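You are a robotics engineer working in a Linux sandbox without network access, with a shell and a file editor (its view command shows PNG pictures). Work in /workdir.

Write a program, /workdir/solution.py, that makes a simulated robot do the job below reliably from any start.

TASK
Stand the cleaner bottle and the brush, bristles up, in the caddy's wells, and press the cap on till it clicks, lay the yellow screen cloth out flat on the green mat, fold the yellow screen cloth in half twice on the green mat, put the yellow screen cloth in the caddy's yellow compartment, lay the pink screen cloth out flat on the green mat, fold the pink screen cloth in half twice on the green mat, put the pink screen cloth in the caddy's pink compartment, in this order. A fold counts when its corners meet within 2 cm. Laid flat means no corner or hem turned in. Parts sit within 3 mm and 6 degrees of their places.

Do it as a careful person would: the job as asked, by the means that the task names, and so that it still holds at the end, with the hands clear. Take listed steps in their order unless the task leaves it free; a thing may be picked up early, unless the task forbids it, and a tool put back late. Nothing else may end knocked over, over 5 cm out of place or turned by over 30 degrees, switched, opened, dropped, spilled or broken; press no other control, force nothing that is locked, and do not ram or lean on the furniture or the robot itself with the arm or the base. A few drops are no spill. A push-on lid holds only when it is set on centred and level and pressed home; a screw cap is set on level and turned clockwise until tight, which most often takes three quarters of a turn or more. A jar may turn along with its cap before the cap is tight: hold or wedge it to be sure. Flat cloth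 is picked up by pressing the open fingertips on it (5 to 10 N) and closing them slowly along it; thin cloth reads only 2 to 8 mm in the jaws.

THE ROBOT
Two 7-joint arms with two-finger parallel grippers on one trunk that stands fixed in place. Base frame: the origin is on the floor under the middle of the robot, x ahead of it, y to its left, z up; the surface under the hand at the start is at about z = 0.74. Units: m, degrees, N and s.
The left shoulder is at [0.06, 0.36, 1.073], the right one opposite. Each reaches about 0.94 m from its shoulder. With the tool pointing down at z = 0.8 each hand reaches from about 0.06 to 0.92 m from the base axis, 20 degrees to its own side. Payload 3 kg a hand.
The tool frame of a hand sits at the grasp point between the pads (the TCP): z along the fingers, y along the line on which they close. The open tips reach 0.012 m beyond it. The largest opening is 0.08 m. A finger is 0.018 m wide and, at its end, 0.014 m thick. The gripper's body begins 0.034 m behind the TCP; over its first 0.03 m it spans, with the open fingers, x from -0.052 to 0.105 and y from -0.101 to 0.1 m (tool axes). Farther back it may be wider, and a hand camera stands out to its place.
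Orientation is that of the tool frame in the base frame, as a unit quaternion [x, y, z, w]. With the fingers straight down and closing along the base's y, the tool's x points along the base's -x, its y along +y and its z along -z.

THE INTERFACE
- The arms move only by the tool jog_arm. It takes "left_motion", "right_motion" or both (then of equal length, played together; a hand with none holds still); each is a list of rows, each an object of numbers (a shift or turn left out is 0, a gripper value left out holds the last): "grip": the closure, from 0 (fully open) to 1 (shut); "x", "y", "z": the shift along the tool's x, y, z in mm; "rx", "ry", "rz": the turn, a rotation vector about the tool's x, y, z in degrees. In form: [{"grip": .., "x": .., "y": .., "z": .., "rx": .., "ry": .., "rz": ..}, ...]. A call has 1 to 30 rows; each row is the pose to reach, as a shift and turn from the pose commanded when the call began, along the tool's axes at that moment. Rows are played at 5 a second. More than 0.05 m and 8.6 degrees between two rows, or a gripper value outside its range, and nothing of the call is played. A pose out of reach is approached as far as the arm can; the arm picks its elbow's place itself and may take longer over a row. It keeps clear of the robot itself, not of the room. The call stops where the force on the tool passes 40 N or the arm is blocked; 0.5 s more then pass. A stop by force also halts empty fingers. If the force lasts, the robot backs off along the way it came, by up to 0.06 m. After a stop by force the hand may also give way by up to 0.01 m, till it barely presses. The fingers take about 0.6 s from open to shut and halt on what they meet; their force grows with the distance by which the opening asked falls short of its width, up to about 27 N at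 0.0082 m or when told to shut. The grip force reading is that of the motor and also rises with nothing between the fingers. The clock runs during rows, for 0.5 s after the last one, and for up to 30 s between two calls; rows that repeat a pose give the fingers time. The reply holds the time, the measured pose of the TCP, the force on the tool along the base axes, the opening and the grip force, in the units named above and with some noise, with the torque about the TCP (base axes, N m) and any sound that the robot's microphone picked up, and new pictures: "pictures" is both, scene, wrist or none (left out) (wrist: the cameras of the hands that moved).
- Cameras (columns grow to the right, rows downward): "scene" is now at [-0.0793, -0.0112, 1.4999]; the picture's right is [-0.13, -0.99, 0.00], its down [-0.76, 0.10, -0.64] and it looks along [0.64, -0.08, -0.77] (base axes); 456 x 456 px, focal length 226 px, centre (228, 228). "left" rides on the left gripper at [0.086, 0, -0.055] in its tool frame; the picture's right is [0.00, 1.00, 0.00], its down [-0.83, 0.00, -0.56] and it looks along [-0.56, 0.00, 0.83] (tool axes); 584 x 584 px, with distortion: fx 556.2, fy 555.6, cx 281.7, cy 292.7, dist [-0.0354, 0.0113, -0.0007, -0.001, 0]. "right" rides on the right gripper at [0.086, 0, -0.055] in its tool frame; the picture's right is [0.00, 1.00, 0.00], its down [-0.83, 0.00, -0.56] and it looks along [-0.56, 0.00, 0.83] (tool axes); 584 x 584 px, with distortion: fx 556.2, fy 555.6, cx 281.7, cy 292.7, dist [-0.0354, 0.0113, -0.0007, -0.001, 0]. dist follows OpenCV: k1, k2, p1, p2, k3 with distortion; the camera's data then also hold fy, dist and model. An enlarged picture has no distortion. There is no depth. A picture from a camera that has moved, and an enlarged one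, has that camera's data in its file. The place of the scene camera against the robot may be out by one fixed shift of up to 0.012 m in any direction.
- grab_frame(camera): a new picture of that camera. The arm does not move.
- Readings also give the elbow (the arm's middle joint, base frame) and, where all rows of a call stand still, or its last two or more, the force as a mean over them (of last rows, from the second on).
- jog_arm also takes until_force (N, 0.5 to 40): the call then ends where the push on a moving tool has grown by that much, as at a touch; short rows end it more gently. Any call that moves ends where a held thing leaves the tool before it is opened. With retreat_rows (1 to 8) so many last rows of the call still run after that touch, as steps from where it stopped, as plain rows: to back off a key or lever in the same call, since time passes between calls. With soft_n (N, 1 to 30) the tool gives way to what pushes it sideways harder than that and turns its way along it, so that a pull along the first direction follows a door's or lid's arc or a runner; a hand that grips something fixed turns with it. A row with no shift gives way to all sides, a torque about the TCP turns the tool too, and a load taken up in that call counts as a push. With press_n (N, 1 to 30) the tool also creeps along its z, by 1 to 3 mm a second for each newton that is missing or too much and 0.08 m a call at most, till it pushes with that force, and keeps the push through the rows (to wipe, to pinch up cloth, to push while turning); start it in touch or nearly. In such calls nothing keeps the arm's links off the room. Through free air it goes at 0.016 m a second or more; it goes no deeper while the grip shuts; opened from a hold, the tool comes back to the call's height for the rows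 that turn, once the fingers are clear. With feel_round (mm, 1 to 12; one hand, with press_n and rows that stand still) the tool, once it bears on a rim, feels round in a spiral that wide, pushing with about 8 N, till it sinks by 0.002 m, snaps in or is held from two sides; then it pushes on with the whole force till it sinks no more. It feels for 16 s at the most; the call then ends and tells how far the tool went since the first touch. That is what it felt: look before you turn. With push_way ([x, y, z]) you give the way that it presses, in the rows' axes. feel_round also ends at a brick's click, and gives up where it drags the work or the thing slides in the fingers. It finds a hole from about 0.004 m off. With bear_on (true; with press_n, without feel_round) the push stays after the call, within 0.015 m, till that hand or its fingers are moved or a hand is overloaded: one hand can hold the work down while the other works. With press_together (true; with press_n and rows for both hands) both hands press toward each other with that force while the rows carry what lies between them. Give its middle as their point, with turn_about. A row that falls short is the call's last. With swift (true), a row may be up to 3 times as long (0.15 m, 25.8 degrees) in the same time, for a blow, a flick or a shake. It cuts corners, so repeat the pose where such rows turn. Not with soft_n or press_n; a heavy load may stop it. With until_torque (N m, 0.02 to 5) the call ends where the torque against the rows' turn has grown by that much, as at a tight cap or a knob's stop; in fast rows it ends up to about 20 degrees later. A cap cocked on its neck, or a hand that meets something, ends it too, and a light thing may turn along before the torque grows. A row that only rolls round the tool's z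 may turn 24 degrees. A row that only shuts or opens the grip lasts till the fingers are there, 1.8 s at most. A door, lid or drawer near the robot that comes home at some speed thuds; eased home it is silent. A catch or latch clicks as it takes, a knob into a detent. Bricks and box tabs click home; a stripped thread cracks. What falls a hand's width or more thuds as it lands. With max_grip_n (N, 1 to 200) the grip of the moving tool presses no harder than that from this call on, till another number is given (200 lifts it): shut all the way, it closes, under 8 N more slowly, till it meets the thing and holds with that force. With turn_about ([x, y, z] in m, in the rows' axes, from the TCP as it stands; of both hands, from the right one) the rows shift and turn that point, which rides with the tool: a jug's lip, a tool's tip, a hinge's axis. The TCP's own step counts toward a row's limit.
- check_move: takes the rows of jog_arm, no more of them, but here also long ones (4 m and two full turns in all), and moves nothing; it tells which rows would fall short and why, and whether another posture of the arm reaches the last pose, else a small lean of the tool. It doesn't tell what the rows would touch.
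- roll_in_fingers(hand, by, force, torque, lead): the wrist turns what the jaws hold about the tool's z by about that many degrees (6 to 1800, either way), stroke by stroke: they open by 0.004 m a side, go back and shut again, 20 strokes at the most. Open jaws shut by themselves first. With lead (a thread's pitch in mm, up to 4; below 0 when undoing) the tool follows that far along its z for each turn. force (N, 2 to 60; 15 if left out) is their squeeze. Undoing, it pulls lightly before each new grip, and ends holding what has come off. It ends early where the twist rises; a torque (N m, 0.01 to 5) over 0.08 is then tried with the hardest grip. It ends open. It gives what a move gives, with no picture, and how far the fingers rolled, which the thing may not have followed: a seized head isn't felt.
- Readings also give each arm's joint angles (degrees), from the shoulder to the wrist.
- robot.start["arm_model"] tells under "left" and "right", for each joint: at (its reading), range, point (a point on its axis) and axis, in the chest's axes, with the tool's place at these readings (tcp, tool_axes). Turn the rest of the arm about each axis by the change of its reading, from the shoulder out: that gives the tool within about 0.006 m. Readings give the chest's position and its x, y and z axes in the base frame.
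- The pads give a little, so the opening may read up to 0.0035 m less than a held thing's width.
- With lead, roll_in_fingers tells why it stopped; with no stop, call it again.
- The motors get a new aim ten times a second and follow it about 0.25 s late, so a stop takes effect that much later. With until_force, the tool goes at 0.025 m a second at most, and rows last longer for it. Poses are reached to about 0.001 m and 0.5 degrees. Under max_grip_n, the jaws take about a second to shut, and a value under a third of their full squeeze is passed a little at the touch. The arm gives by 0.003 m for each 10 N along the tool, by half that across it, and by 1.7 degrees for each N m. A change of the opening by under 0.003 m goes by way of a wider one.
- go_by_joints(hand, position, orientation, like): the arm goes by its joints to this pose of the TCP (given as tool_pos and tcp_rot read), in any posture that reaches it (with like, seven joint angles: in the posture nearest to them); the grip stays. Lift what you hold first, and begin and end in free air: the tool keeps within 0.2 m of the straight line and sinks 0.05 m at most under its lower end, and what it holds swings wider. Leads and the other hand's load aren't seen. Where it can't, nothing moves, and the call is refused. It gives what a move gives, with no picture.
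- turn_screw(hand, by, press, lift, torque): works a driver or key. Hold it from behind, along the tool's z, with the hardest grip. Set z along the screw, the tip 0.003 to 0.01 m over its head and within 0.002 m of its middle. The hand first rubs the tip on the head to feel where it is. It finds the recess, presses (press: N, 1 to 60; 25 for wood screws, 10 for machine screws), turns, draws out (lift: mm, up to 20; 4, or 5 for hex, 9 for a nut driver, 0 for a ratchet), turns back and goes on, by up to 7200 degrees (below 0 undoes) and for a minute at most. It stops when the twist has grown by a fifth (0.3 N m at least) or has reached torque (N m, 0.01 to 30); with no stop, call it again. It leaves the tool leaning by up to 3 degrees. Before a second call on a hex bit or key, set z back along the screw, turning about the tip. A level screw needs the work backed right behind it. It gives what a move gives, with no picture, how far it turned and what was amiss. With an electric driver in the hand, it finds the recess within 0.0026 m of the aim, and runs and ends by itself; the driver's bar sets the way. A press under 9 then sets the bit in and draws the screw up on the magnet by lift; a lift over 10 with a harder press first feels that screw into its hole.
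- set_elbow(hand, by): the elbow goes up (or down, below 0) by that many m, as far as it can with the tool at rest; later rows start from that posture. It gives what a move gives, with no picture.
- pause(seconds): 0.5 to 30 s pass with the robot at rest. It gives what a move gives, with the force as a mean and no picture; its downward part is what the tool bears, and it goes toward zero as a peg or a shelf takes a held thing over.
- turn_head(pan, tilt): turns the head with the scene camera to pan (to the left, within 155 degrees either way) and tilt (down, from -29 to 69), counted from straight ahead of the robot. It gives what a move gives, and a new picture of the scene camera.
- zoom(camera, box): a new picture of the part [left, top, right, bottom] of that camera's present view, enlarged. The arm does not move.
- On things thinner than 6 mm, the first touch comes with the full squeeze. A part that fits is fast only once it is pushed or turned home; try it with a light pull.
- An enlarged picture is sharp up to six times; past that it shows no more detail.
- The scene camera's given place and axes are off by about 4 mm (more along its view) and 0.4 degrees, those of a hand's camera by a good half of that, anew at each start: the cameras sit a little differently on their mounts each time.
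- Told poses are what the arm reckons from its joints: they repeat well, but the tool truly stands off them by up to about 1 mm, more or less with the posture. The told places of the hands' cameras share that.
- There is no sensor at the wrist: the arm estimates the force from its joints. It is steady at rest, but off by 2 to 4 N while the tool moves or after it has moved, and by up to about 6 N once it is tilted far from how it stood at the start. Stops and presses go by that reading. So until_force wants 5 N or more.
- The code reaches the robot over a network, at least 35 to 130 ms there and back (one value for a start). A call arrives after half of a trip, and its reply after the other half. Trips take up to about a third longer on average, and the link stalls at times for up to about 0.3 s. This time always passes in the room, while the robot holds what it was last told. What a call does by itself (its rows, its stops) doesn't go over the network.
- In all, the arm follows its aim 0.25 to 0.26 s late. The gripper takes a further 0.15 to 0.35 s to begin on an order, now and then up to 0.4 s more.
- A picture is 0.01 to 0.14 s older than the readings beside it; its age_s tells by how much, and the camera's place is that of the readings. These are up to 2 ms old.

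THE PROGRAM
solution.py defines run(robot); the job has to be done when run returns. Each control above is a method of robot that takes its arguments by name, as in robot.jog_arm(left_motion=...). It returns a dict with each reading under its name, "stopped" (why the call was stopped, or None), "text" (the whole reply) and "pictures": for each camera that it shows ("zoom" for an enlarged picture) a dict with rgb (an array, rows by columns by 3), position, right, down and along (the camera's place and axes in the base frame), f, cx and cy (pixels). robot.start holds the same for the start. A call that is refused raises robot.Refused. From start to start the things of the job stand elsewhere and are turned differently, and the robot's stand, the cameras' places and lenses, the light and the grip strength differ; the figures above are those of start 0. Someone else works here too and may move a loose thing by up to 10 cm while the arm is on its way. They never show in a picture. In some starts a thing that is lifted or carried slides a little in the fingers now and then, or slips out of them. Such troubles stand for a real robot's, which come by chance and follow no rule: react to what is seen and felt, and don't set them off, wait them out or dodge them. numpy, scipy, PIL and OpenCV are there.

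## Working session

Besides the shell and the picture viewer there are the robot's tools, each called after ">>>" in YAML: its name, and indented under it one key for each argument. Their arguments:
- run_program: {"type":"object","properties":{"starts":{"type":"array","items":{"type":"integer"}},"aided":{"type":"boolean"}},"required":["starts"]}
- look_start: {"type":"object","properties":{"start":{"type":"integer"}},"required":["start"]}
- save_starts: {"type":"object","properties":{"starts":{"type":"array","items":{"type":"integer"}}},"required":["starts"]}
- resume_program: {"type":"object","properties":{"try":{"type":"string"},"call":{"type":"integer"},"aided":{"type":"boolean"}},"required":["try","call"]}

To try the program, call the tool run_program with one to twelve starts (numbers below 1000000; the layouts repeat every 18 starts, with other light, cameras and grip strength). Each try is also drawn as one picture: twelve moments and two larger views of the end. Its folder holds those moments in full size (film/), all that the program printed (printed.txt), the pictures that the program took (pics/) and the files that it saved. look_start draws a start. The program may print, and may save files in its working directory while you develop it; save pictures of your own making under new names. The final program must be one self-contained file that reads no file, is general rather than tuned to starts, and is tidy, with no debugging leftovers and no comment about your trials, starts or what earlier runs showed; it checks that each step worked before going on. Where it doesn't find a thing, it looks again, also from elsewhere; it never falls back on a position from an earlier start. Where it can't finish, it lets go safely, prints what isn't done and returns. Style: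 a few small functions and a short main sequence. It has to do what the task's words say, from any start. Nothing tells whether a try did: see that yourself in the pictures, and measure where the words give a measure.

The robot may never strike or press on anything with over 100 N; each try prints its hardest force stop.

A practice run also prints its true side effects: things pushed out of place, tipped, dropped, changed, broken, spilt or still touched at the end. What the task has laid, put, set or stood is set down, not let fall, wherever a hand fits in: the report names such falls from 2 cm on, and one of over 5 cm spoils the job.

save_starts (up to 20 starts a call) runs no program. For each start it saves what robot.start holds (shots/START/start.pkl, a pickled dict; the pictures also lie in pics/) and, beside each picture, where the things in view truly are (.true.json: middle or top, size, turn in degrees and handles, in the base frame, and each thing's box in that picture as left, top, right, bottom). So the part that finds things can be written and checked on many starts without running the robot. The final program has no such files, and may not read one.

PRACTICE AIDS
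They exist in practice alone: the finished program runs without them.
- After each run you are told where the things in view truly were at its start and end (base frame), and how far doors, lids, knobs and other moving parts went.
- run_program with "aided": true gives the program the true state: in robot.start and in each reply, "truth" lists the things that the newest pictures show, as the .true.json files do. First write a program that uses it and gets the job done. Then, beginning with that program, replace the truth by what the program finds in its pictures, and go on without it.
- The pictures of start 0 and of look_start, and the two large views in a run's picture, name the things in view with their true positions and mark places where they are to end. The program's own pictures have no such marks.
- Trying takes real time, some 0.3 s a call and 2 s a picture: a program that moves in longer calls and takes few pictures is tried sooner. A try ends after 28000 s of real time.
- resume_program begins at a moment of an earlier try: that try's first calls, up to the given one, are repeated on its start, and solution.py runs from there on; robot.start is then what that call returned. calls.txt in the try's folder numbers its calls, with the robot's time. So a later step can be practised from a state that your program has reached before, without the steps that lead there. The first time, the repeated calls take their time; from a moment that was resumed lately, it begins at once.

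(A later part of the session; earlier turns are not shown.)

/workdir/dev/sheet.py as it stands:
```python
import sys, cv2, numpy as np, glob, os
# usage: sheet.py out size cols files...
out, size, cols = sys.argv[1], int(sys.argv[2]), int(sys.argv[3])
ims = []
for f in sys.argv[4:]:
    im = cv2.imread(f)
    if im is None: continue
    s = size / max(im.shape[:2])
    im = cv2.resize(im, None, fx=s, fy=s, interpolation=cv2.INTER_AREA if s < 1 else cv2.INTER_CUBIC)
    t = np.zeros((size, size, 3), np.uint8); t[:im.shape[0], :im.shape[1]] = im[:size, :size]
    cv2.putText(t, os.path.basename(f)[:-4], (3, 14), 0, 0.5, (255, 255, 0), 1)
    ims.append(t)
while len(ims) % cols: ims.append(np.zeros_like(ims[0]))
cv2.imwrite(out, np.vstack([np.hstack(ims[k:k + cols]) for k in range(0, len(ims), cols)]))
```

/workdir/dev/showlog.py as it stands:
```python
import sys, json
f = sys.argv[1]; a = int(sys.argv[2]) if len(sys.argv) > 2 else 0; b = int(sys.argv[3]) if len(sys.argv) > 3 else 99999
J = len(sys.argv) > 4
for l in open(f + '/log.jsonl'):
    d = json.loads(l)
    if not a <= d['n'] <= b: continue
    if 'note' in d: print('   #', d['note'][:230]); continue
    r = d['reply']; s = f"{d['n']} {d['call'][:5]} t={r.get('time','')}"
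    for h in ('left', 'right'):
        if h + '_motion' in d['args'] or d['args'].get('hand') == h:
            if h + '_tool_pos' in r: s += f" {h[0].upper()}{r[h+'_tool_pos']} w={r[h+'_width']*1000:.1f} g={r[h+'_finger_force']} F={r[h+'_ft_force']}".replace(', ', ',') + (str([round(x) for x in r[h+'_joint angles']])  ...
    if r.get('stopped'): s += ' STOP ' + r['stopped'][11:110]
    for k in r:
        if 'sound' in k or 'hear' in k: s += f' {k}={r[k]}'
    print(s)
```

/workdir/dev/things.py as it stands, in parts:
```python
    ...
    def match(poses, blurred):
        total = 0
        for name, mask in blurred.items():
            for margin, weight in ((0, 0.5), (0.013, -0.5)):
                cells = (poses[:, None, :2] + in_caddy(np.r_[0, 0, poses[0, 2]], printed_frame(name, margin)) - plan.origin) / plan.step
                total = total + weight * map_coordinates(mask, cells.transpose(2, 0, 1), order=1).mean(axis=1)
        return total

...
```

```bash
cd /workdir; python3 dev/showlog.py runs/025_start20 8 22 | grep -v '#' | sed 's/L\[[^]]*\] w=[^ ]* g=[^ ]* F=\[[^]]*\]//' | cut -c1-260; echo; python3 dev/showlog.py runs/025_start26 8 22 | grep -v '#' | sed 's/L\[[^]]*\] w=[^ ]* g=[^ ]* F=\[[^]]*\]//' | cut -c1-260
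```

```text
8 jog_a t=19.2 R[0.627,-0.3373,0.8488] w=18.7 g=24.0 F=[-1.0,-1.3,3.2]
9 jog_a t=21.6 R[0.6133,-0.4429,0.8931] w=18.7 g=23.9 F=[0.4,-0.8,-0.9]
10 jog_a t=23.1 R[0.6134,-0.4426,0.8803] w=18.7 g=24.0 F=[-1.2,-0.3,0.6] STOP row 5 (right hand): the force on the tool changed by as much as was asked; the commanded pose now l
11 jog_a t=40.4 R[0.6171,-0.4471,0.8798] w=18.3 g=24.3 F=[2.3,1.8,7.0]
right joints allow a turn about the tool's z of: [250.0, -150.0]
the right tool went since the first touch: [0.0034, -0.0046, -0.0005]
chest position: [-0.0001, 0.0002, 1.0732]
chest axes: [[1.0, 0.0, 
12 jog_a t=42.0 R[0.6171,-0.447,0.8798] w=37.4 g=0.1 F=[0.5,-0.3,-0.5]
13 jog_a t=42.8 R[0.6152,-0.4484,0.915] w=37.4 g=0.1 F=[0.6,0.4,-0.9]
14 jog_a t=44.4 R[0.6754,-0.4528,1.1111] w=79.6 g=0.0 F=[-1.7,0.8,-1.0]
15 jog_a t=46.4 R[0.5333,-0.3773,0.8987] w=79.6 g=0.0 F=[0.6,-0.7,0.8]
16 jog_a t=48.4 R[0.5178,-0.3784,0.8483] w=38.2 g=0.2 F=[-0.7,-0.7,0.6]
17 jog_a t=49.6 R[0.5178,-0.3784,0.8483] w=0.0 g=16.6 F=[-0.8,-0.6,0.8]
18 jog_a t=50.8 R[0.5178,-0.3784,0.8483] w=37.8 g=0.0 F=[-0.9,-0.8,0.7]
19 jog_a t=51.8 R[0.5173,-0.3794,0.8987] w=37.8 g=0.1 F=[-1.4,-1.0,-1.1]
20 jog_a t=53.8 R[0.6764,-0.4586,1.1118] w=80.0 g=0.0 F=[-0.4,0.3,-0.8]
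21 jog_a t=55.8 R[0.5327,-0.3769,0.8984] w=80.0 g=0.1 F=[0.7,-1.2,0.0]
22 jog_a t=56.7 R[0.5184,-0.3796,0.899] w=80.0 g=0.1 F=[1.2,-0.3,0.2]

8 jog_a t=19.0 R[0.6493,-0.3374,0.8489] w=18.5 g=35.9 F=[-0.4,0.4,-0.4]
9 jog_a t=21.2 R[0.633,-0.4397,0.8941] w=18.5 g=36.5 F=[-0.6,0.4,-1.0]
10 jog_a t=22.8 R[0.6336,-0.44,0.8806] w=18.5 g=35.5 F=[-0.6,-1.2,0.4] STOP row 5 (right hand): the force on the tool changed by as much as was asked; the commanded pose now l
11 jog_a t=40.0 R[0.6372,-0.4448,0.88] w=18.5 g=36.1 F=[1.0,2.3,6.9]
right joints allow a turn about the tool's z of: [250.0, -150.0]
the right tool went since the first touch: [0.0035, -0.0046, -0.0005]
chest position: [-0.0003, 0.0003, 1.0731]
chest axes: [[1.0, 0.0, 
12 jog_a t=41.6 R[0.6372,-0.4448,0.8799] w=38.5 g=0.1 F=[0.5,0.6,0.9]
13 jog_a t=42.3 R[0.6362,-0.4458,0.9165] w=38.5 g=0.0 F=[1.3,0.6,-0.1]
14 jog_a t=43.9 R[0.7034,-0.4563,1.1113] w=79.8 g=0.1 F=[0.5,-0.2,0.4]
15 jog_a t=45.9 R[0.6187,-0.422,1.1105] w=79.8 g=0.0 F=[0.0,-0.1,0.6]
16 jog_a t=49.2 R[0.7907,-0.4226,1.1101] w=79.8 g=0.0 F=[-0.2,1.3,0.4]
17 jog_a t=51.4 R[0.6601,-0.3136,0.8998] w=79.8 g=0.1 F=[0.2,-0.3,-0.6]
18 jog_a t=52.3 R[0.669,-0.3408,0.8981] w=79.8 g=0.1 F=[-0.3,-0.1,0.5]
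19 jog_a t=53.8 R[0.5328,-0.2626,0.8986] w=79.8 g=0.1 F=[1.5,0.0,-0.4]
20 jog_a t=56.2 R[0.705,-0.4592,1.1098] w=79.8 g=0.0 F=[-0.4,1.2,1.0]
21 jog_a t=58.2 R[0.621,-0.4217,1.1111] w=79.8 g=0.0 F=[1.2,0.3,-0.3]
22 jog_a t=60.4 R[0.6617,-0.3443,0.8988] w=79.8 g=0.1 F=[0.7,0.4,0.5]
```

```bash
cd /workdir; for s in 18 19 20 21 22 23 24 25 26 28 31 33; do python3 - $s <<'E'
import json,sys,re
s=sys.argv[1]; o=[]
for l in open(f'/workdir/runs/025_start{s}/log.jsonl'):
    d=json.loads(l)
    if 'reply' in d:
        m=re.search(r'heard: .*',d['reply']['text'])
        if m: o.append(f"[{d['n']}]{m[0]} key={d['reply'].get('heard')}")
    elif re.match('carried|lowered|felt|pressed',d['note']): o.append(' '.join(d['note'].split('\n')[0].split()[:(6 if d['note'][0]=='c' else 2)]))
print(s,' | '.join(o))
E
done; ls runs/025_start31/pics/*right.png | xargs -n1 basename | tr '\n' ' '
```

```text
18 carried bottle [0.0, 0.9] z0.789 t1 | lowered 0.0 | carried brush [1.6, 0.3] z0.79 t1 | lowered -0.0006 | carried cap [0.6, 1.1] z0.876 t0 | [29]heard: snap key=snap | lowered 0.0021 | pressed -0.0042
19 carried bottle [-0.6, 0.5] z0.789 t1 | lowered -0.0001 | carried brush [-2.2, 0.5] z0.789 t1 | lowered 0.0294 | felt 0.0001 | carried cap [0.4, 2.1] z0.876 t0 | lowered 0.013 | [31]heard: snap key=snap | felt 0.0017 | pressed 0.0014
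20 carried bottle [-0.4, 5.4] z0.788 t1 | lowered 0.0318 | felt 0.0313
21 carried bottle [0.9, 1.3] z0.79 t0 | lowered 0.0003 | carried brush [-0.6, -0.4] z0.789 t1 | lowered 0.0301 | felt 0.0002 | carried cap [-0.0, 0.1] z0.876 t0 | lowered 0.0125 | [31]heard: snap key=snap | felt 0.0018 | pressed 0.0015
22 carried bottle [-0.4, -0.8] z0.79 t1 | lowered -0.0001 | carried brush [1.2, -0.5] z0.791 t0 | lowered -0.0006 | carried cap [0.4, -0.3] z0.876 t0 | lowered 0.0125 | [30]heard: snap key=snap | felt 0.002 | pressed 0.0018
23 carried bottle [-0.2, -1.0] z0.789 t1 | lowered 0.0302 | felt 0.0 | carried brush [0.2, -0.7] z0.789 t0 | lowered 0.0005 | carried cap [-0.4, -0.9] z0.876 t1 | lowered 0.013 | [31]heard: snap key=snap | felt 0.0022 | pressed 0.0019
24 carried bottle [-0.4, -1.7] z0.79 t0 | lowered -0.0001 | carried brush [0.8, 0.4] z0.79 t0 | lowered 0.0002 | carried cap [0.7, -0.3] z0.876 t0 | lowered 0.0114 | [30]heard: snap key=snap | felt 0.002 | pressed -0.0077
25 carried bottle [1.5, 2.9] z0.789 t2 | lowered 0.0008 | carried brush [-1.7, 0.9] z0.79 t1 | lowered 0.0005 | carried cap [0.7, -1.6] z0.876 t1 | lowered 0.0136 | [30]heard: snap key=snap | felt 0.0013 | pressed 0.0013
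26 carried bottle [-1.0, 1.7] z0.789 t1 | lowered 0.0321 | felt 0.0315
28 carried bottle [-0.1, 0.7] z0.789 t1 | lowered 0.0003 | carried brush [-0.8, 0.7] z0.789 t0 | lowered 0.0002 | carried cap [-0.4, 1.1] z0.876 t0 | [29]heard: snap key=snap | lowered 0.0021 | pressed 0.0015
31 carried bottle [-5.4, -47.3] z0.744 t0 | carried bottle [-0.4, 2.8] z0.79 t0 | lowered 0.0003 | carried brush [-2.1, 1.0] z0.79 t0 | lowered 0.0001 | carried cap [-0.4, 0.6] z0.876 t0 | lowered 0.0118 | [37]heard: snap key=snap | felt 0.0019 | pressed 0.0016
33 carried bottle [2.0, 4.2] z0.788 t1 | lowered 0.0011 | carried brush [-1.7, 0.9] z0.788 t1 | lowered 0.0 | carried cap [0.7, 2.2] z0.875 t0 | lowered 0.0038 | [29]heard: snap key=snap | pressed 0.0019
000_right.png 001_right.png 002_right.png 004_right.png 005_right.png 006_right.png 008_right.png 010_right.png 011_right.png 015_right.png 016_right.png 019_right.png 020_right.png 025_right.png 026_right.png 028_right.png 030_right.png 032_right.png 037_right.png 038_right.png 040_right.png 041_right.png 044_right.png 045_right.png 050_right.png 054_right.png 
```

```bash
cd /workdir; python3 dev/sheet.py view/a.png 330 6 $(ls runs/025_start31/pics/*right.png | tail -n +6 | head -24); python3 dev/showlog.py runs/025_start31 7 11 | grep -v '#' | sed 's/L\[[^]]*\] w=[^ ]* g=[^ ]* F=\[[^]]*\]//' | cut -c1-260
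```

```text
7 jog_a t=17.4 R[0.6775,-0.2421,0.8491] w=38.0 g=0.1 F=[-0.4,-0.5,0.3]
8 jog_a t=18.9 R[0.6775,-0.242,0.8491] w=18.2 g=43.4 F=[0.2,-0.1,0.4]
9 jog_a t=21.1 R[0.6641,-0.3438,0.8945] w=0.0 g=32.4 F=[0.0,0.3,0.2]
10 jog_a t=22.5 R[0.6641,-0.3437,0.8944] w=38.0 g=0.1 F=[-0.8,0.1,0.5]
11 jog_a t=23.5 R[0.6637,-0.3432,0.9345] w=38.0 g=0.1 F=[0.8,1.3,-0.3]
```

View /workdir/view/a.png

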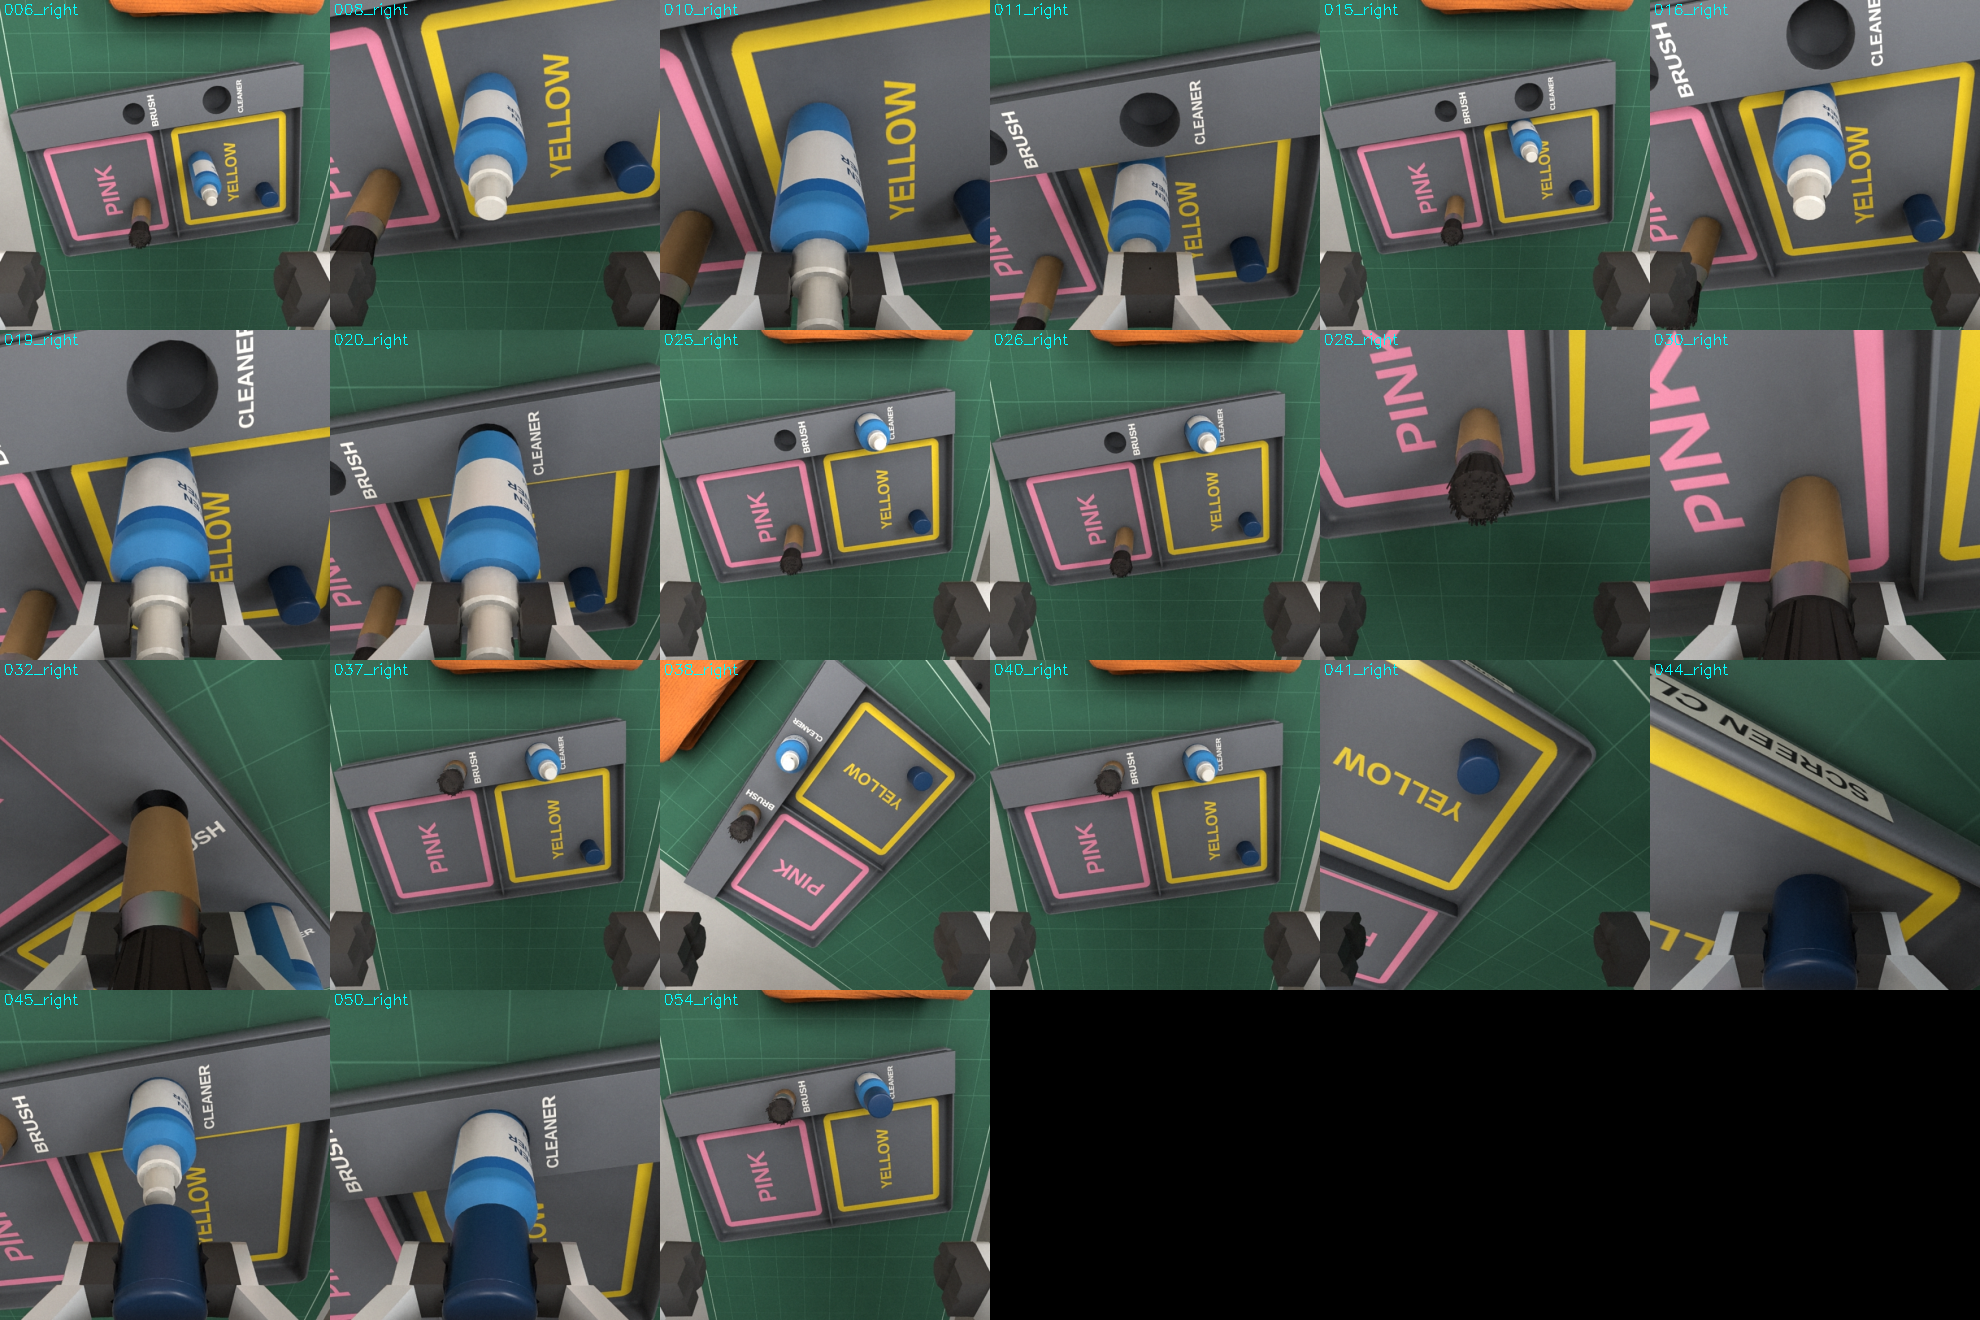

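```bash
cd /workdir; ls dev; wc -l dev/*.py
```

```text
an1.py
blank.png
cam.py
cloth.py
core.py
devlib.py
e1.py
e2.py
e3.py
e4.py
e5.py
e6.py
e7.py
e8.py
e9.py
f1.py
f2.py
f3.py
g1.py
grid.sh
hooks.py
k0.py
k1.py
k2.py
k3.py
kit.py
known.py
known_gen.py
lib0.py
logger.py
mk.sh
mk2.sh
mock.py
notes.py
off.py
prim0.py
seq.py
sheet.py
showlog.py
skills.py
things.py
vis0.py
    25 dev/an1.py
   104 dev/cam.py
   159 dev/cloth.py
   114 dev/core.py
   109 dev/devlib.py
    36 dev/e1.py
    57 dev/e2.py
    18 dev/e3.py
    28 dev/e4.py
    83 dev/e5.py
    68 dev/e6.py
    25 dev/e7.py
    11 dev/e8.py
    13 dev/e9.py
    21 dev/f1.py
    21 dev/f2.py
    48 dev/f3.py
    12 dev/g1.py
    54 dev/hooks.py
    26 dev/k0.py
    20 dev/k1.py
    20 dev/k2.py
    17 dev/k3.py
   130 dev/kit.py
    18 dev/known.py
     2 dev/known_gen.py
   122 dev/lib0.py
    26 dev/logger.py
    60 dev/mock.py
     9 dev/notes.py
    20 dev/off.py
    68 dev/prim0.py
    11 dev/seq.py
    14 dev/sheet.py
    15 dev/showlog.py
   341 dev/skills.py
   135 dev/things.py
    57 dev/vis0.py
  2117 total
```

```bash
cd /workdir/dev; cat mk2.sh; cat core.py cam.py things.py
```

```text
#!/bin/bash
cd /workdir/dev; cat core.py cam.py things.py cloth.py skills.py $( [ -f kit.py ] && echo kit.py ) logger.py hooks.py "$@" > ../solution.py; python3 -m py_compile ../solution.py; date
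from collections import namedtuple
from itertools import combinations, permutations, product

import numpy as np
import cv2
from scipy.ndimage import gaussian_filter1d, map_coordinates, maximum_filter1d
from scipy.optimize import minimize
from scipy.spatial.transform import Rotation as Rot

TABLE = 0.74
TOUCH = TABLE + 0.0125      # TCP height at which the fingertips meet the mat
SIDE = {'left': 1, 'right': -1}
KEEP = float('nan')


class Failed(Exception):
    """A step that could not be done."""


def unit(v):
    return v / (np.linalg.norm(v, axis=-1, keepdims=True) + 1e-12)


def cross(a, b):
    return a[..., 0] * b[..., 1] - a[..., 1] * b[..., 0]


def perp(v):
    return np.array([-v[1], v[0]])


def heading(v):
    return np.degrees(np.arctan2(v[1], v[0]))


def towards(angle):
    return np.array([np.cos(np.radians(angle)), np.sin(np.radians(angle))])


def wrap(angle, middle=0.0, period=360.0):
    return (angle - middle + period / 2) % period - period / 2 + middle


def dist(a, b):
    return float(np.linalg.norm(np.asarray(a)[:2] - np.asarray(b)[:2]))


def attitude(yaw, pitch=0.0, roll=0.0):
    """Fingers down, the hand camera looking towards yaw; pitch leans the hand over to the camera's side."""
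    return Rot.from_euler('ZYX', [yaw, -pitch, roll], degrees=True) * Rot.from_quat([0, 1, 0, 0])


def closure(opening):
    return float(np.clip(1 - opening / 0.08, 0, 1))


class Arms:
    """Moves the hands through poses (x, y, z, yaw, pitch, roll) in the base frame."""

    def __init__(self, robot):
        self.robot, self.state = robot, robot.start

    def jog(self, **call):
        self.state = self.robot.jog_arm(**call)
        return self.state

    def pose(self, hand):
        turn = Rot.from_quat(self.state[hand + '_tcp_rot']) * Rot.from_quat([0, 1, 0, 0]).inv()
        yaw, pitch, roll = turn.as_euler('ZYX', degrees=True)
        return np.array([*self.state[hand + '_tool_pos'], wrap(yaw, -80 * SIDE[hand]), -pitch, roll])

    def width(self, hand):
        return self.state[hand + '_width']

    def rows(self, hand, path, grip):
        origin, back = np.array(self.state[hand + '_tool_pos']), Rot.from_quat(self.state[hand + '_tcp_rot']).inv()
        rows = []
        for q in path:
            step = (*back.apply(q[:3] - origin) * 1000, *(back * attitude(*q[3:])).as_rotvec(degrees=True))
            rows.append(dict(zip(('x', 'y', 'z', 'rx', 'ry', 'rz'), map(float, step))))
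            if grip is not None:
                rows[-1]['grip'] = grip
        return rows

    def move(self, goals, speed=0.23, smooth=1, opening=None, **options):
        """goals: hand -> waypoints, KEEP or a missing value holding the last. smooth averages rows against swinging."""
        ways = {}
        for hand, points in goals.items():
            way = [self.pose(hand)]
            for point in points:
                q = np.r_[point, [KEEP] * (6 - len(point))]
                way.append(np.where(np.isnan(q), way[-1], q))
            ways[hand] = np.array(way)
        steps = [np.diff(way, axis=0) for way in ways.values()]
        seconds = np.max([np.maximum(np.linalg.norm(d[:, :3], axis=1) / speed, np.linalg.norm(d[:, 3:], axis=1) / 38)
                          for d in steps], axis=0)
        knots = np.r_[0, np.cumsum(seconds + 1e-6)]
        times = np.linspace(0, knots[-1], int(np.ceil(knots[-1] / 0.2)) + 1)[1:]
        paths = {}
        for hand, way in ways.items():
            path = np.array([np.interp(times, knots, column) for column in way.T]).T
            path = np.vstack([way[:1]] * (smooth - 1) + [path] + [way[-1:]] * (smooth - 1))
            paths[hand] = np.array([path[i:i + smooth].mean(axis=0) for i in range(len(path) - smooth + 1)])
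        count = len(times) + smooth - 1
        grip = None if opening is None else closure(opening)
        pictures = options.pop('pictures', None)
        for first in range(0, count, 30):
            if pictures and first + 30 >= count:
                options['pictures'] = pictures
            reply = self.jog(**{hand + '_motion': self.rows(hand, path[first:first + 30], grip)
                                for hand, path in paths.items()}, **options)
            if reply['stopped']:
                break
        return reply


# ---------------------------------------------------------------- pictures

def axes(pic):
    return np.array([pic['right'], pic['down'], pic['along']])


def lens(pic):
    matrix = np.array([[pic['f'], 0, pic['cx'] - 0.5], [0, pic.get('fy') or pic['f'], pic['cy'] - 0.5], [0, 0, 1]])
    return matrix, np.array(pic['dist'] if pic.get('dist') is not None else [0] * 5, float)


def project(pic, points):
    """Pixels of points of the base frame; those far outside the view are put just outside it."""
    local = (np.reshape(points, (-1, 3)) - pic['position']) @ axes(pic).T
    local = np.clip(local / np.maximum(local[:, 2:], 1e-3), -1.5, 1.5)
    return cv2.projectPoints(local, np.zeros(3), np.zeros(3), *lens(pic))[0][:, 0]


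def on_plane(pic, pixels, z):
    flat = cv2.undistortPoints(np.reshape(pixels, (-1, 1, 2)).astype(float), *lens(pic))[:, 0]
    rays = np.c_[flat, np.ones(len(flat))] @ axes(pic)
    return (pic['position'] + rays * (z - pic['position'][2]) / rays[:, 2:])[:, :2]


class Plan:
    """A picture redrawn as seen from straight above, true to scale at height z; rows run along x, columns along y."""

    def __init__(self, pic, centre, half, z=TABLE, step=0.001):
        self.origin, self.step = np.asarray(centre[:2]) - half, step
        size = int(2 * half / step)
        coarse = np.arange(0, size + 8, 8) * step
        grid = np.stack(np.meshgrid(coarse + self.origin[0], coarse + self.origin[1], z, indexing='ij'), axis=-1)
        pixels = project(pic, grid).reshape(len(coarse), len(coarse), 2).astype(np.float32)
        pixels = cv2.warpAffine(pixels, np.eye(2, 3) * 8, (size, size))
        self.rgb = cv2.remap(pic['rgb'], pixels, None, cv2.INTER_LINEAR)

    def points(self, pixels):
        return np.reshape(pixels, (-1, 2))[:, ::-1] * self.step + self.origin

    def pixels(self, points):
        return np.round((np.reshape(points, (-1, 2)) - self.origin) / self.step)[:, ::-1].astype(np.int32)

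    def outlines(self, mask):
        """The outlines of a mask, the largest first."""
        found = cv2.findContours(mask, cv2.RETR_EXTERNAL, cv2.CHAIN_APPROX_NONE)[0]
        return [self.points(c) for c in sorted(found, key=cv2.contourArea, reverse=True)]


def colour(rgb, name):
    r, g, b = cv2.split(cv2.GaussianBlur(rgb.astype(np.float32), (0, 0), 0.9) + 1)
    rg, rb, bg = (r - g) / (r + g), (r - b) / (r + b), (b - g) / (b + g)
    mask = {'yellow': (rg > -0.06) & (rg < 0.2) & (rb > 0.16) & (bg < -0.11) & (r > 25),
            'pink': (rg > 0.09) & (bg > -0.04) & (r > 25),
            'wood': (rg > 0.08) & (rg < 0.22) & (bg < -0.08) & (bg > -0.3) & (r > 25) & (r < 165),
            'green': (rg < -0.1) & (bg < -0.02),
            'blue': (rb < -0.15) & (bg > 0.07)}[name]
    return mask.astype(np.uint8)


def mat_marks(plan):
    """The mat's ruling with the shading taken out, and where the bare mat is."""
    grey = np.log(plan.rgb.astype(np.float32) @ [0.5, 0.3, 0.2] + 8)
    marks = cv2.GaussianBlur(grey, (0, 0), 1.3) - cv2.GaussianBlur(grey, (0, 0), 5)
    bare = cv2.erode(colour(cv2.medianBlur(plan.rgb, 7), 'green'), np.ones((41, 41), np.uint8))
    return np.clip(100 + marks * 1000, 0, 255).astype(np.uint8), bare


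def mount_effect(pic, points):
    """How points seen on the table shift with a shift and a turn of the camera along its own axes."""
    rays = np.c_[points, np.full(len(points), TABLE)] - pic['position']
    moves = np.concatenate([np.tile(axes(pic), (len(rays), 1, 1)), np.cross(axes(pic), rays[:, None])], axis=1)
    return (moves - rays[:, None] * moves[..., 2:] / rays[:, None, 2:])[..., :2].transpose(0, 2, 1)


def mount_errors(views, centre):
    """The errors of the hand cameras' mounts that make all views (hand, picture) of the mat agree."""
    plans = [Plan(pic, centre, 0.25) for _, pic in views]
    marks = [mat_marks(plan) for plan in plans]
    effects, misses = [np.zeros((0, 12))], [np.zeros(0)]
    for i, j in combinations(range(len(views)), 2):
        first = cv2.goodFeaturesToTrack(marks[i][0], 40, 0.1, 30, mask=marks[i][1] & marks[j][1], blockSize=9)
        if first is None:
            continue
        second = cv2.calcOpticalFlowPyrLK(marks[i][0], marks[j][0], first, None, winSize=(25, 25), maxLevel=1)[0]
        a, b = plans[i].points(first), plans[j].points(second)
        effect = np.zeros((len(a), 2, 2, 6))
        effect[:, :, int(views[i][0] == 'right')] += mount_effect(views[i][1], a)
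        effect[:, :, int(views[j][0] == 'right')] -= mount_effect(views[j][1], b)
        effects.append(effect.reshape(-1, 12))
        misses.append((b - a).ravel())
    spread = np.tile(np.repeat([0.002, 0.004], 3), 2)
    effect, miss = np.vstack(effects) * spread, np.concatenate(misses)
    errors = np.zeros(12)
    for scale in (0.004, 0.002, 0.001, 0.0007):
        weight = 1 / (1 + ((effect @ errors - miss) / scale) ** 2) / 0.002 ** 2
        errors = np.linalg.solve(effect.T * weight @ effect + np.eye(12), effect.T * weight @ miss)
    return dict(zip(SIDE, (errors * spread).reshape(2, 6)))


def corrected(pic, error):
    turned = Rot.from_rotvec(error[3:] @ axes(pic)).apply(axes(pic))
    return {**pic, 'position': pic['position'] + error[:3] @ axes(pic), **dict(zip(('right', 'down', 'along'), turned))}


# ---------------------------------------------------------------- finding the mat, the caddy and its parts

FLOOR, RIM = TABLE + 0.004, TABLE + 0.036       # of the caddy
COMPARTMENTS = {'yellow': (-0.097, 0.0275), 'pink': (0.097, 0.0275)}        # in the caddy's own axes

# sections: heights and radii in mm from the bottom up, and whether the section shows the colour
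Part = namedtuple('Part', 'name colour sections grip_height grip_width well')
BOTTLE = Part('bottle', 'blue', [(1, 18, 28, 18, 1), (28, 18, 66, 18, 0), (66, 18, 80, 18, 1), (80, 18, 91, 12, 1),
                                 (91, 10, 102, 10, 0), (102, 6.5, 118, 6.5, 0)], 0.1045, 0.02, (-0.08, -0.097))
BRUSH = Part('brush', 'wood', [(1, 14, 52, 14, 1), (52, 14, 65, 14, 0), (65, 12, 93, 15, 0)], 0.064, 0.028, (0.03, -0.097))
CAP = Part('cap', 'blue', [(0, 13.2, 32.5, 13.2, 1)], 0.022, 0.0265, None)

Sighting = namedtuple('Sighting', 'foot axis match')
UP = np.array([0.0, 0.0, 1.0])


def mat_bounds(pic, centre, half):
    """Near, far and left edge of as much of the mat as a picture shows."""
    plan = Plan(pic, centre, half, step=half / 300)
    mask = cv2.morphologyEx(colour(plan.rgb, 'green'), cv2.MORPH_CLOSE, np.ones((5, 5), np.uint8))
    points = plan.points(np.argwhere(cv2.morphologyEx(mask, cv2.MORPH_OPEN, np.ones((5, 5), np.uint8)))[:, ::-1])
    if len(points) * plan.step ** 2 < 0.05:
        return None
    return np.array([*np.percentile(points[:, 0], [0.5, 99.5]), np.percentile(points[:, 1], 99.7)])


def in_caddy(caddy, points):
    """Base frame places of points given in the axes of a caddy at (x, y, angle)."""
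    return caddy[:2] + np.asarray(points) @ np.array([towards(caddy[2]), towards(caddy[2] + 90)])


def rectangle(middle, half_x, half_y):
    return np.asarray(middle) + np.array([(-1, -1), (1, -1), (1, 1), (-1, 1)]) * (half_x, half_y)


def printed_frame(name, margin=0.0):
    corners = rectangle(COMPARTMENTS[name], 0.0815 + margin, 0.079 + margin)
    return np.linspace(corners, np.roll(corners, -1, axis=0), 30, endpoint=False).reshape(-1, 2)


def caddy_pose(pic, centre, half):
    """The caddy's (x, y, angle) by the coloured frames on its floor, and how well they match, from 0 to 1."""
    plan = Plan(pic, centre, half, FLOOR, half / 250)
    masks = {name: colour(plan.rgb, name).astype(np.float32) for name in COMPARTMENTS}

    def match(poses, blurred):
        total = 0
        for name, mask in blurred.items():
            for margin, weight in ((0, 0.5), (0.013, -0.5)):
                cells = (poses[:, None, :2] + in_caddy(np.r_[0, 0, poses[0, 2]], printed_frame(name, margin)) - plan.origin) / plan.step
                total = total + weight * map_coordinates(mask, cells.transpose(2, 0, 1), order=1).mean(axis=1)
        return total

    def blur(width):
        return {name: cv2.GaussianBlur(mask, (0, 0), width / plan.step) for name, mask in masks.items()}

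    coarse, fine = blur(0.005), blur(0.003)
    grid = np.stack(np.meshgrid(*[np.arange(0.1 - half, half - 0.1, 0.012)] * 2), axis=-1).reshape(-1, 2) + centre[:2]
    grid = grid[match_seeds(plan, masks, grid)]
    if not len(grid):
        return None, 0.0
    poses = [np.c_[grid, np.full(len(grid), angle)] for angle in range(-40, 41, 4)]
    start = np.vstack(poses)[np.argmax(np.concatenate([match(batch, coarse) for batch in poses]))]
    best = descend(lambda pose: -match(pose[None], fine)[0], start, [0.004, 0.004, 1.5])
    return best, float(match(best[None], masks)[0])


def match_seeds(plan, masks, grid):
    """Which places have both colours close by."""
    u, v = plan.pixels(grid).T
    return np.all([cv2.distanceTransform((mask == 0).astype(np.uint8), cv2.DIST_L2, 3)[v, u] * plan.step < 0.05
                   for mask in masks.values()], axis=0)


def descend(cost, start, steps):
    simplex = np.vstack([np.zeros(len(steps)), np.eye(len(steps))])
    found = minimize(lambda x: cost(start + x * steps), simplex[0], method='Nelder-Mead',
                     options={'initial_simplex': simplex, 'xatol': 0.02, 'fatol': 1, 'maxfev': 150})
    return start + found.x * steps


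def balanced(pic, caddy):
    """The picture with its colours scaled so that the caddy is a middle grey."""
    points = in_caddy(caddy, list(product(np.linspace(-0.19, 0.19, 30), np.linspace(-0.12, 0.12, 20))))
    pixels = project(pic, np.c_[points, np.full(len(points), FLOOR)]).astype(int)
    u, v = pixels[np.all((pixels >= 0) & (pixels < len(pic['rgb'])), axis=1)].T
    grey = np.median(pic['rgb'][v, u] if len(u) > 20 else pic['rgb'].reshape(-1, 3), axis=0)
    return {**pic, 'rgb': pic['rgb'] * (110 / (grey + 1))}


def sunk(part):
    """What shows of a part that stands in its well."""
    depth = (RIM - FLOOR) * 1000
    return part._replace(sections=[(max(low, depth), *rest) for low, *rest in part.sections if rest[1] > depth])


def painted(pic, part, foot, axis):
    """The part as the camera would see it: 2 where it has its colour, 1 elsewhere on it."""
    side = unit(np.cross(axis, [0.3, 0.5, 0.1]))
    angles = np.linspace(0, 2 * np.pi, 20, endpoint=False)[:, None]
    circle = np.cos(angles) * side + np.sin(angles) * np.cross(axis, side)
    rings = np.array([section[:4] for section in part.sections]).reshape(-1, 2, 1, 1) / 1000
    pixels = project(pic, foot + rings[:, 0] * axis + rings[:, 1] * circle).reshape(len(part.sections), -1, 2)
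    image = np.zeros(pic['rgb'].shape[:2], np.uint8)
    for section, points in zip(part.sections, pixels):
        cv2.fillConvexPoly(image, cv2.convexHull(np.round(points * 16).astype(np.int32)), 1 + section[4], shift=4)
    return image


def agreement(mask, image):
    """From 0 to 1: how well the coloured pixels on and around a painted part agree with it."""
    x, y, width, height = cv2.boundingRect(image)
    window = np.s_[max(y - 8, 0):y + height + 8, max(x - 8, 0):x + width + 8]
    mask, image = mask[window] > 0, image[window]
    around = (cv2.dilate(image, np.ones((13, 13), np.uint8)) > 0) & (image == 0)
    return np.sum(mask & (image == 2)) / (np.sum(image == 2) + np.sum(mask & around) + 50)


def sight(pic, part, near, behind=(), base=FLOOR):
    """Where a part stands in a picture. behind: painted things of the same colour, to be left out."""
    mask = cv2.morphologyEx(colour(pic['rgb'], part.colour), cv2.MORPH_OPEN, np.ones((3, 3), np.uint8))
    for image in behind:
        mask[cv2.dilate(image, np.ones((9, 9), np.uint8)) > 0] = 0
    stats, middles = cv2.connectedComponentsWithStats(mask)[2:]
    blobs = [middles[i] for i in 1 + np.argsort(-stats[1:, cv2.CC_STAT_AREA])[:30]]
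    blobs = [blob for blob in blobs if dist(on_plane(pic, blob, base)[0], near) < 0.4][:4]
    heights = [(low + high) / 2000 for low, _, high, _, coloured in part.sections if coloured]
    seeds = [on_plane(pic, blob, base + height)[0] for blob in blobs for height in heights]

    def cost(place):
        return -agreement(mask, painted(pic, part, np.r_[place, base], UP))
    found = [descend(cost, seed, [0.004, 0.004]) for seed in sorted(seeds, key=cost)[:2]]
    return max((Sighting(np.r_[place, base], UP, -cost(place)) for place in found), key=lambda s: s.match, default=None)
```

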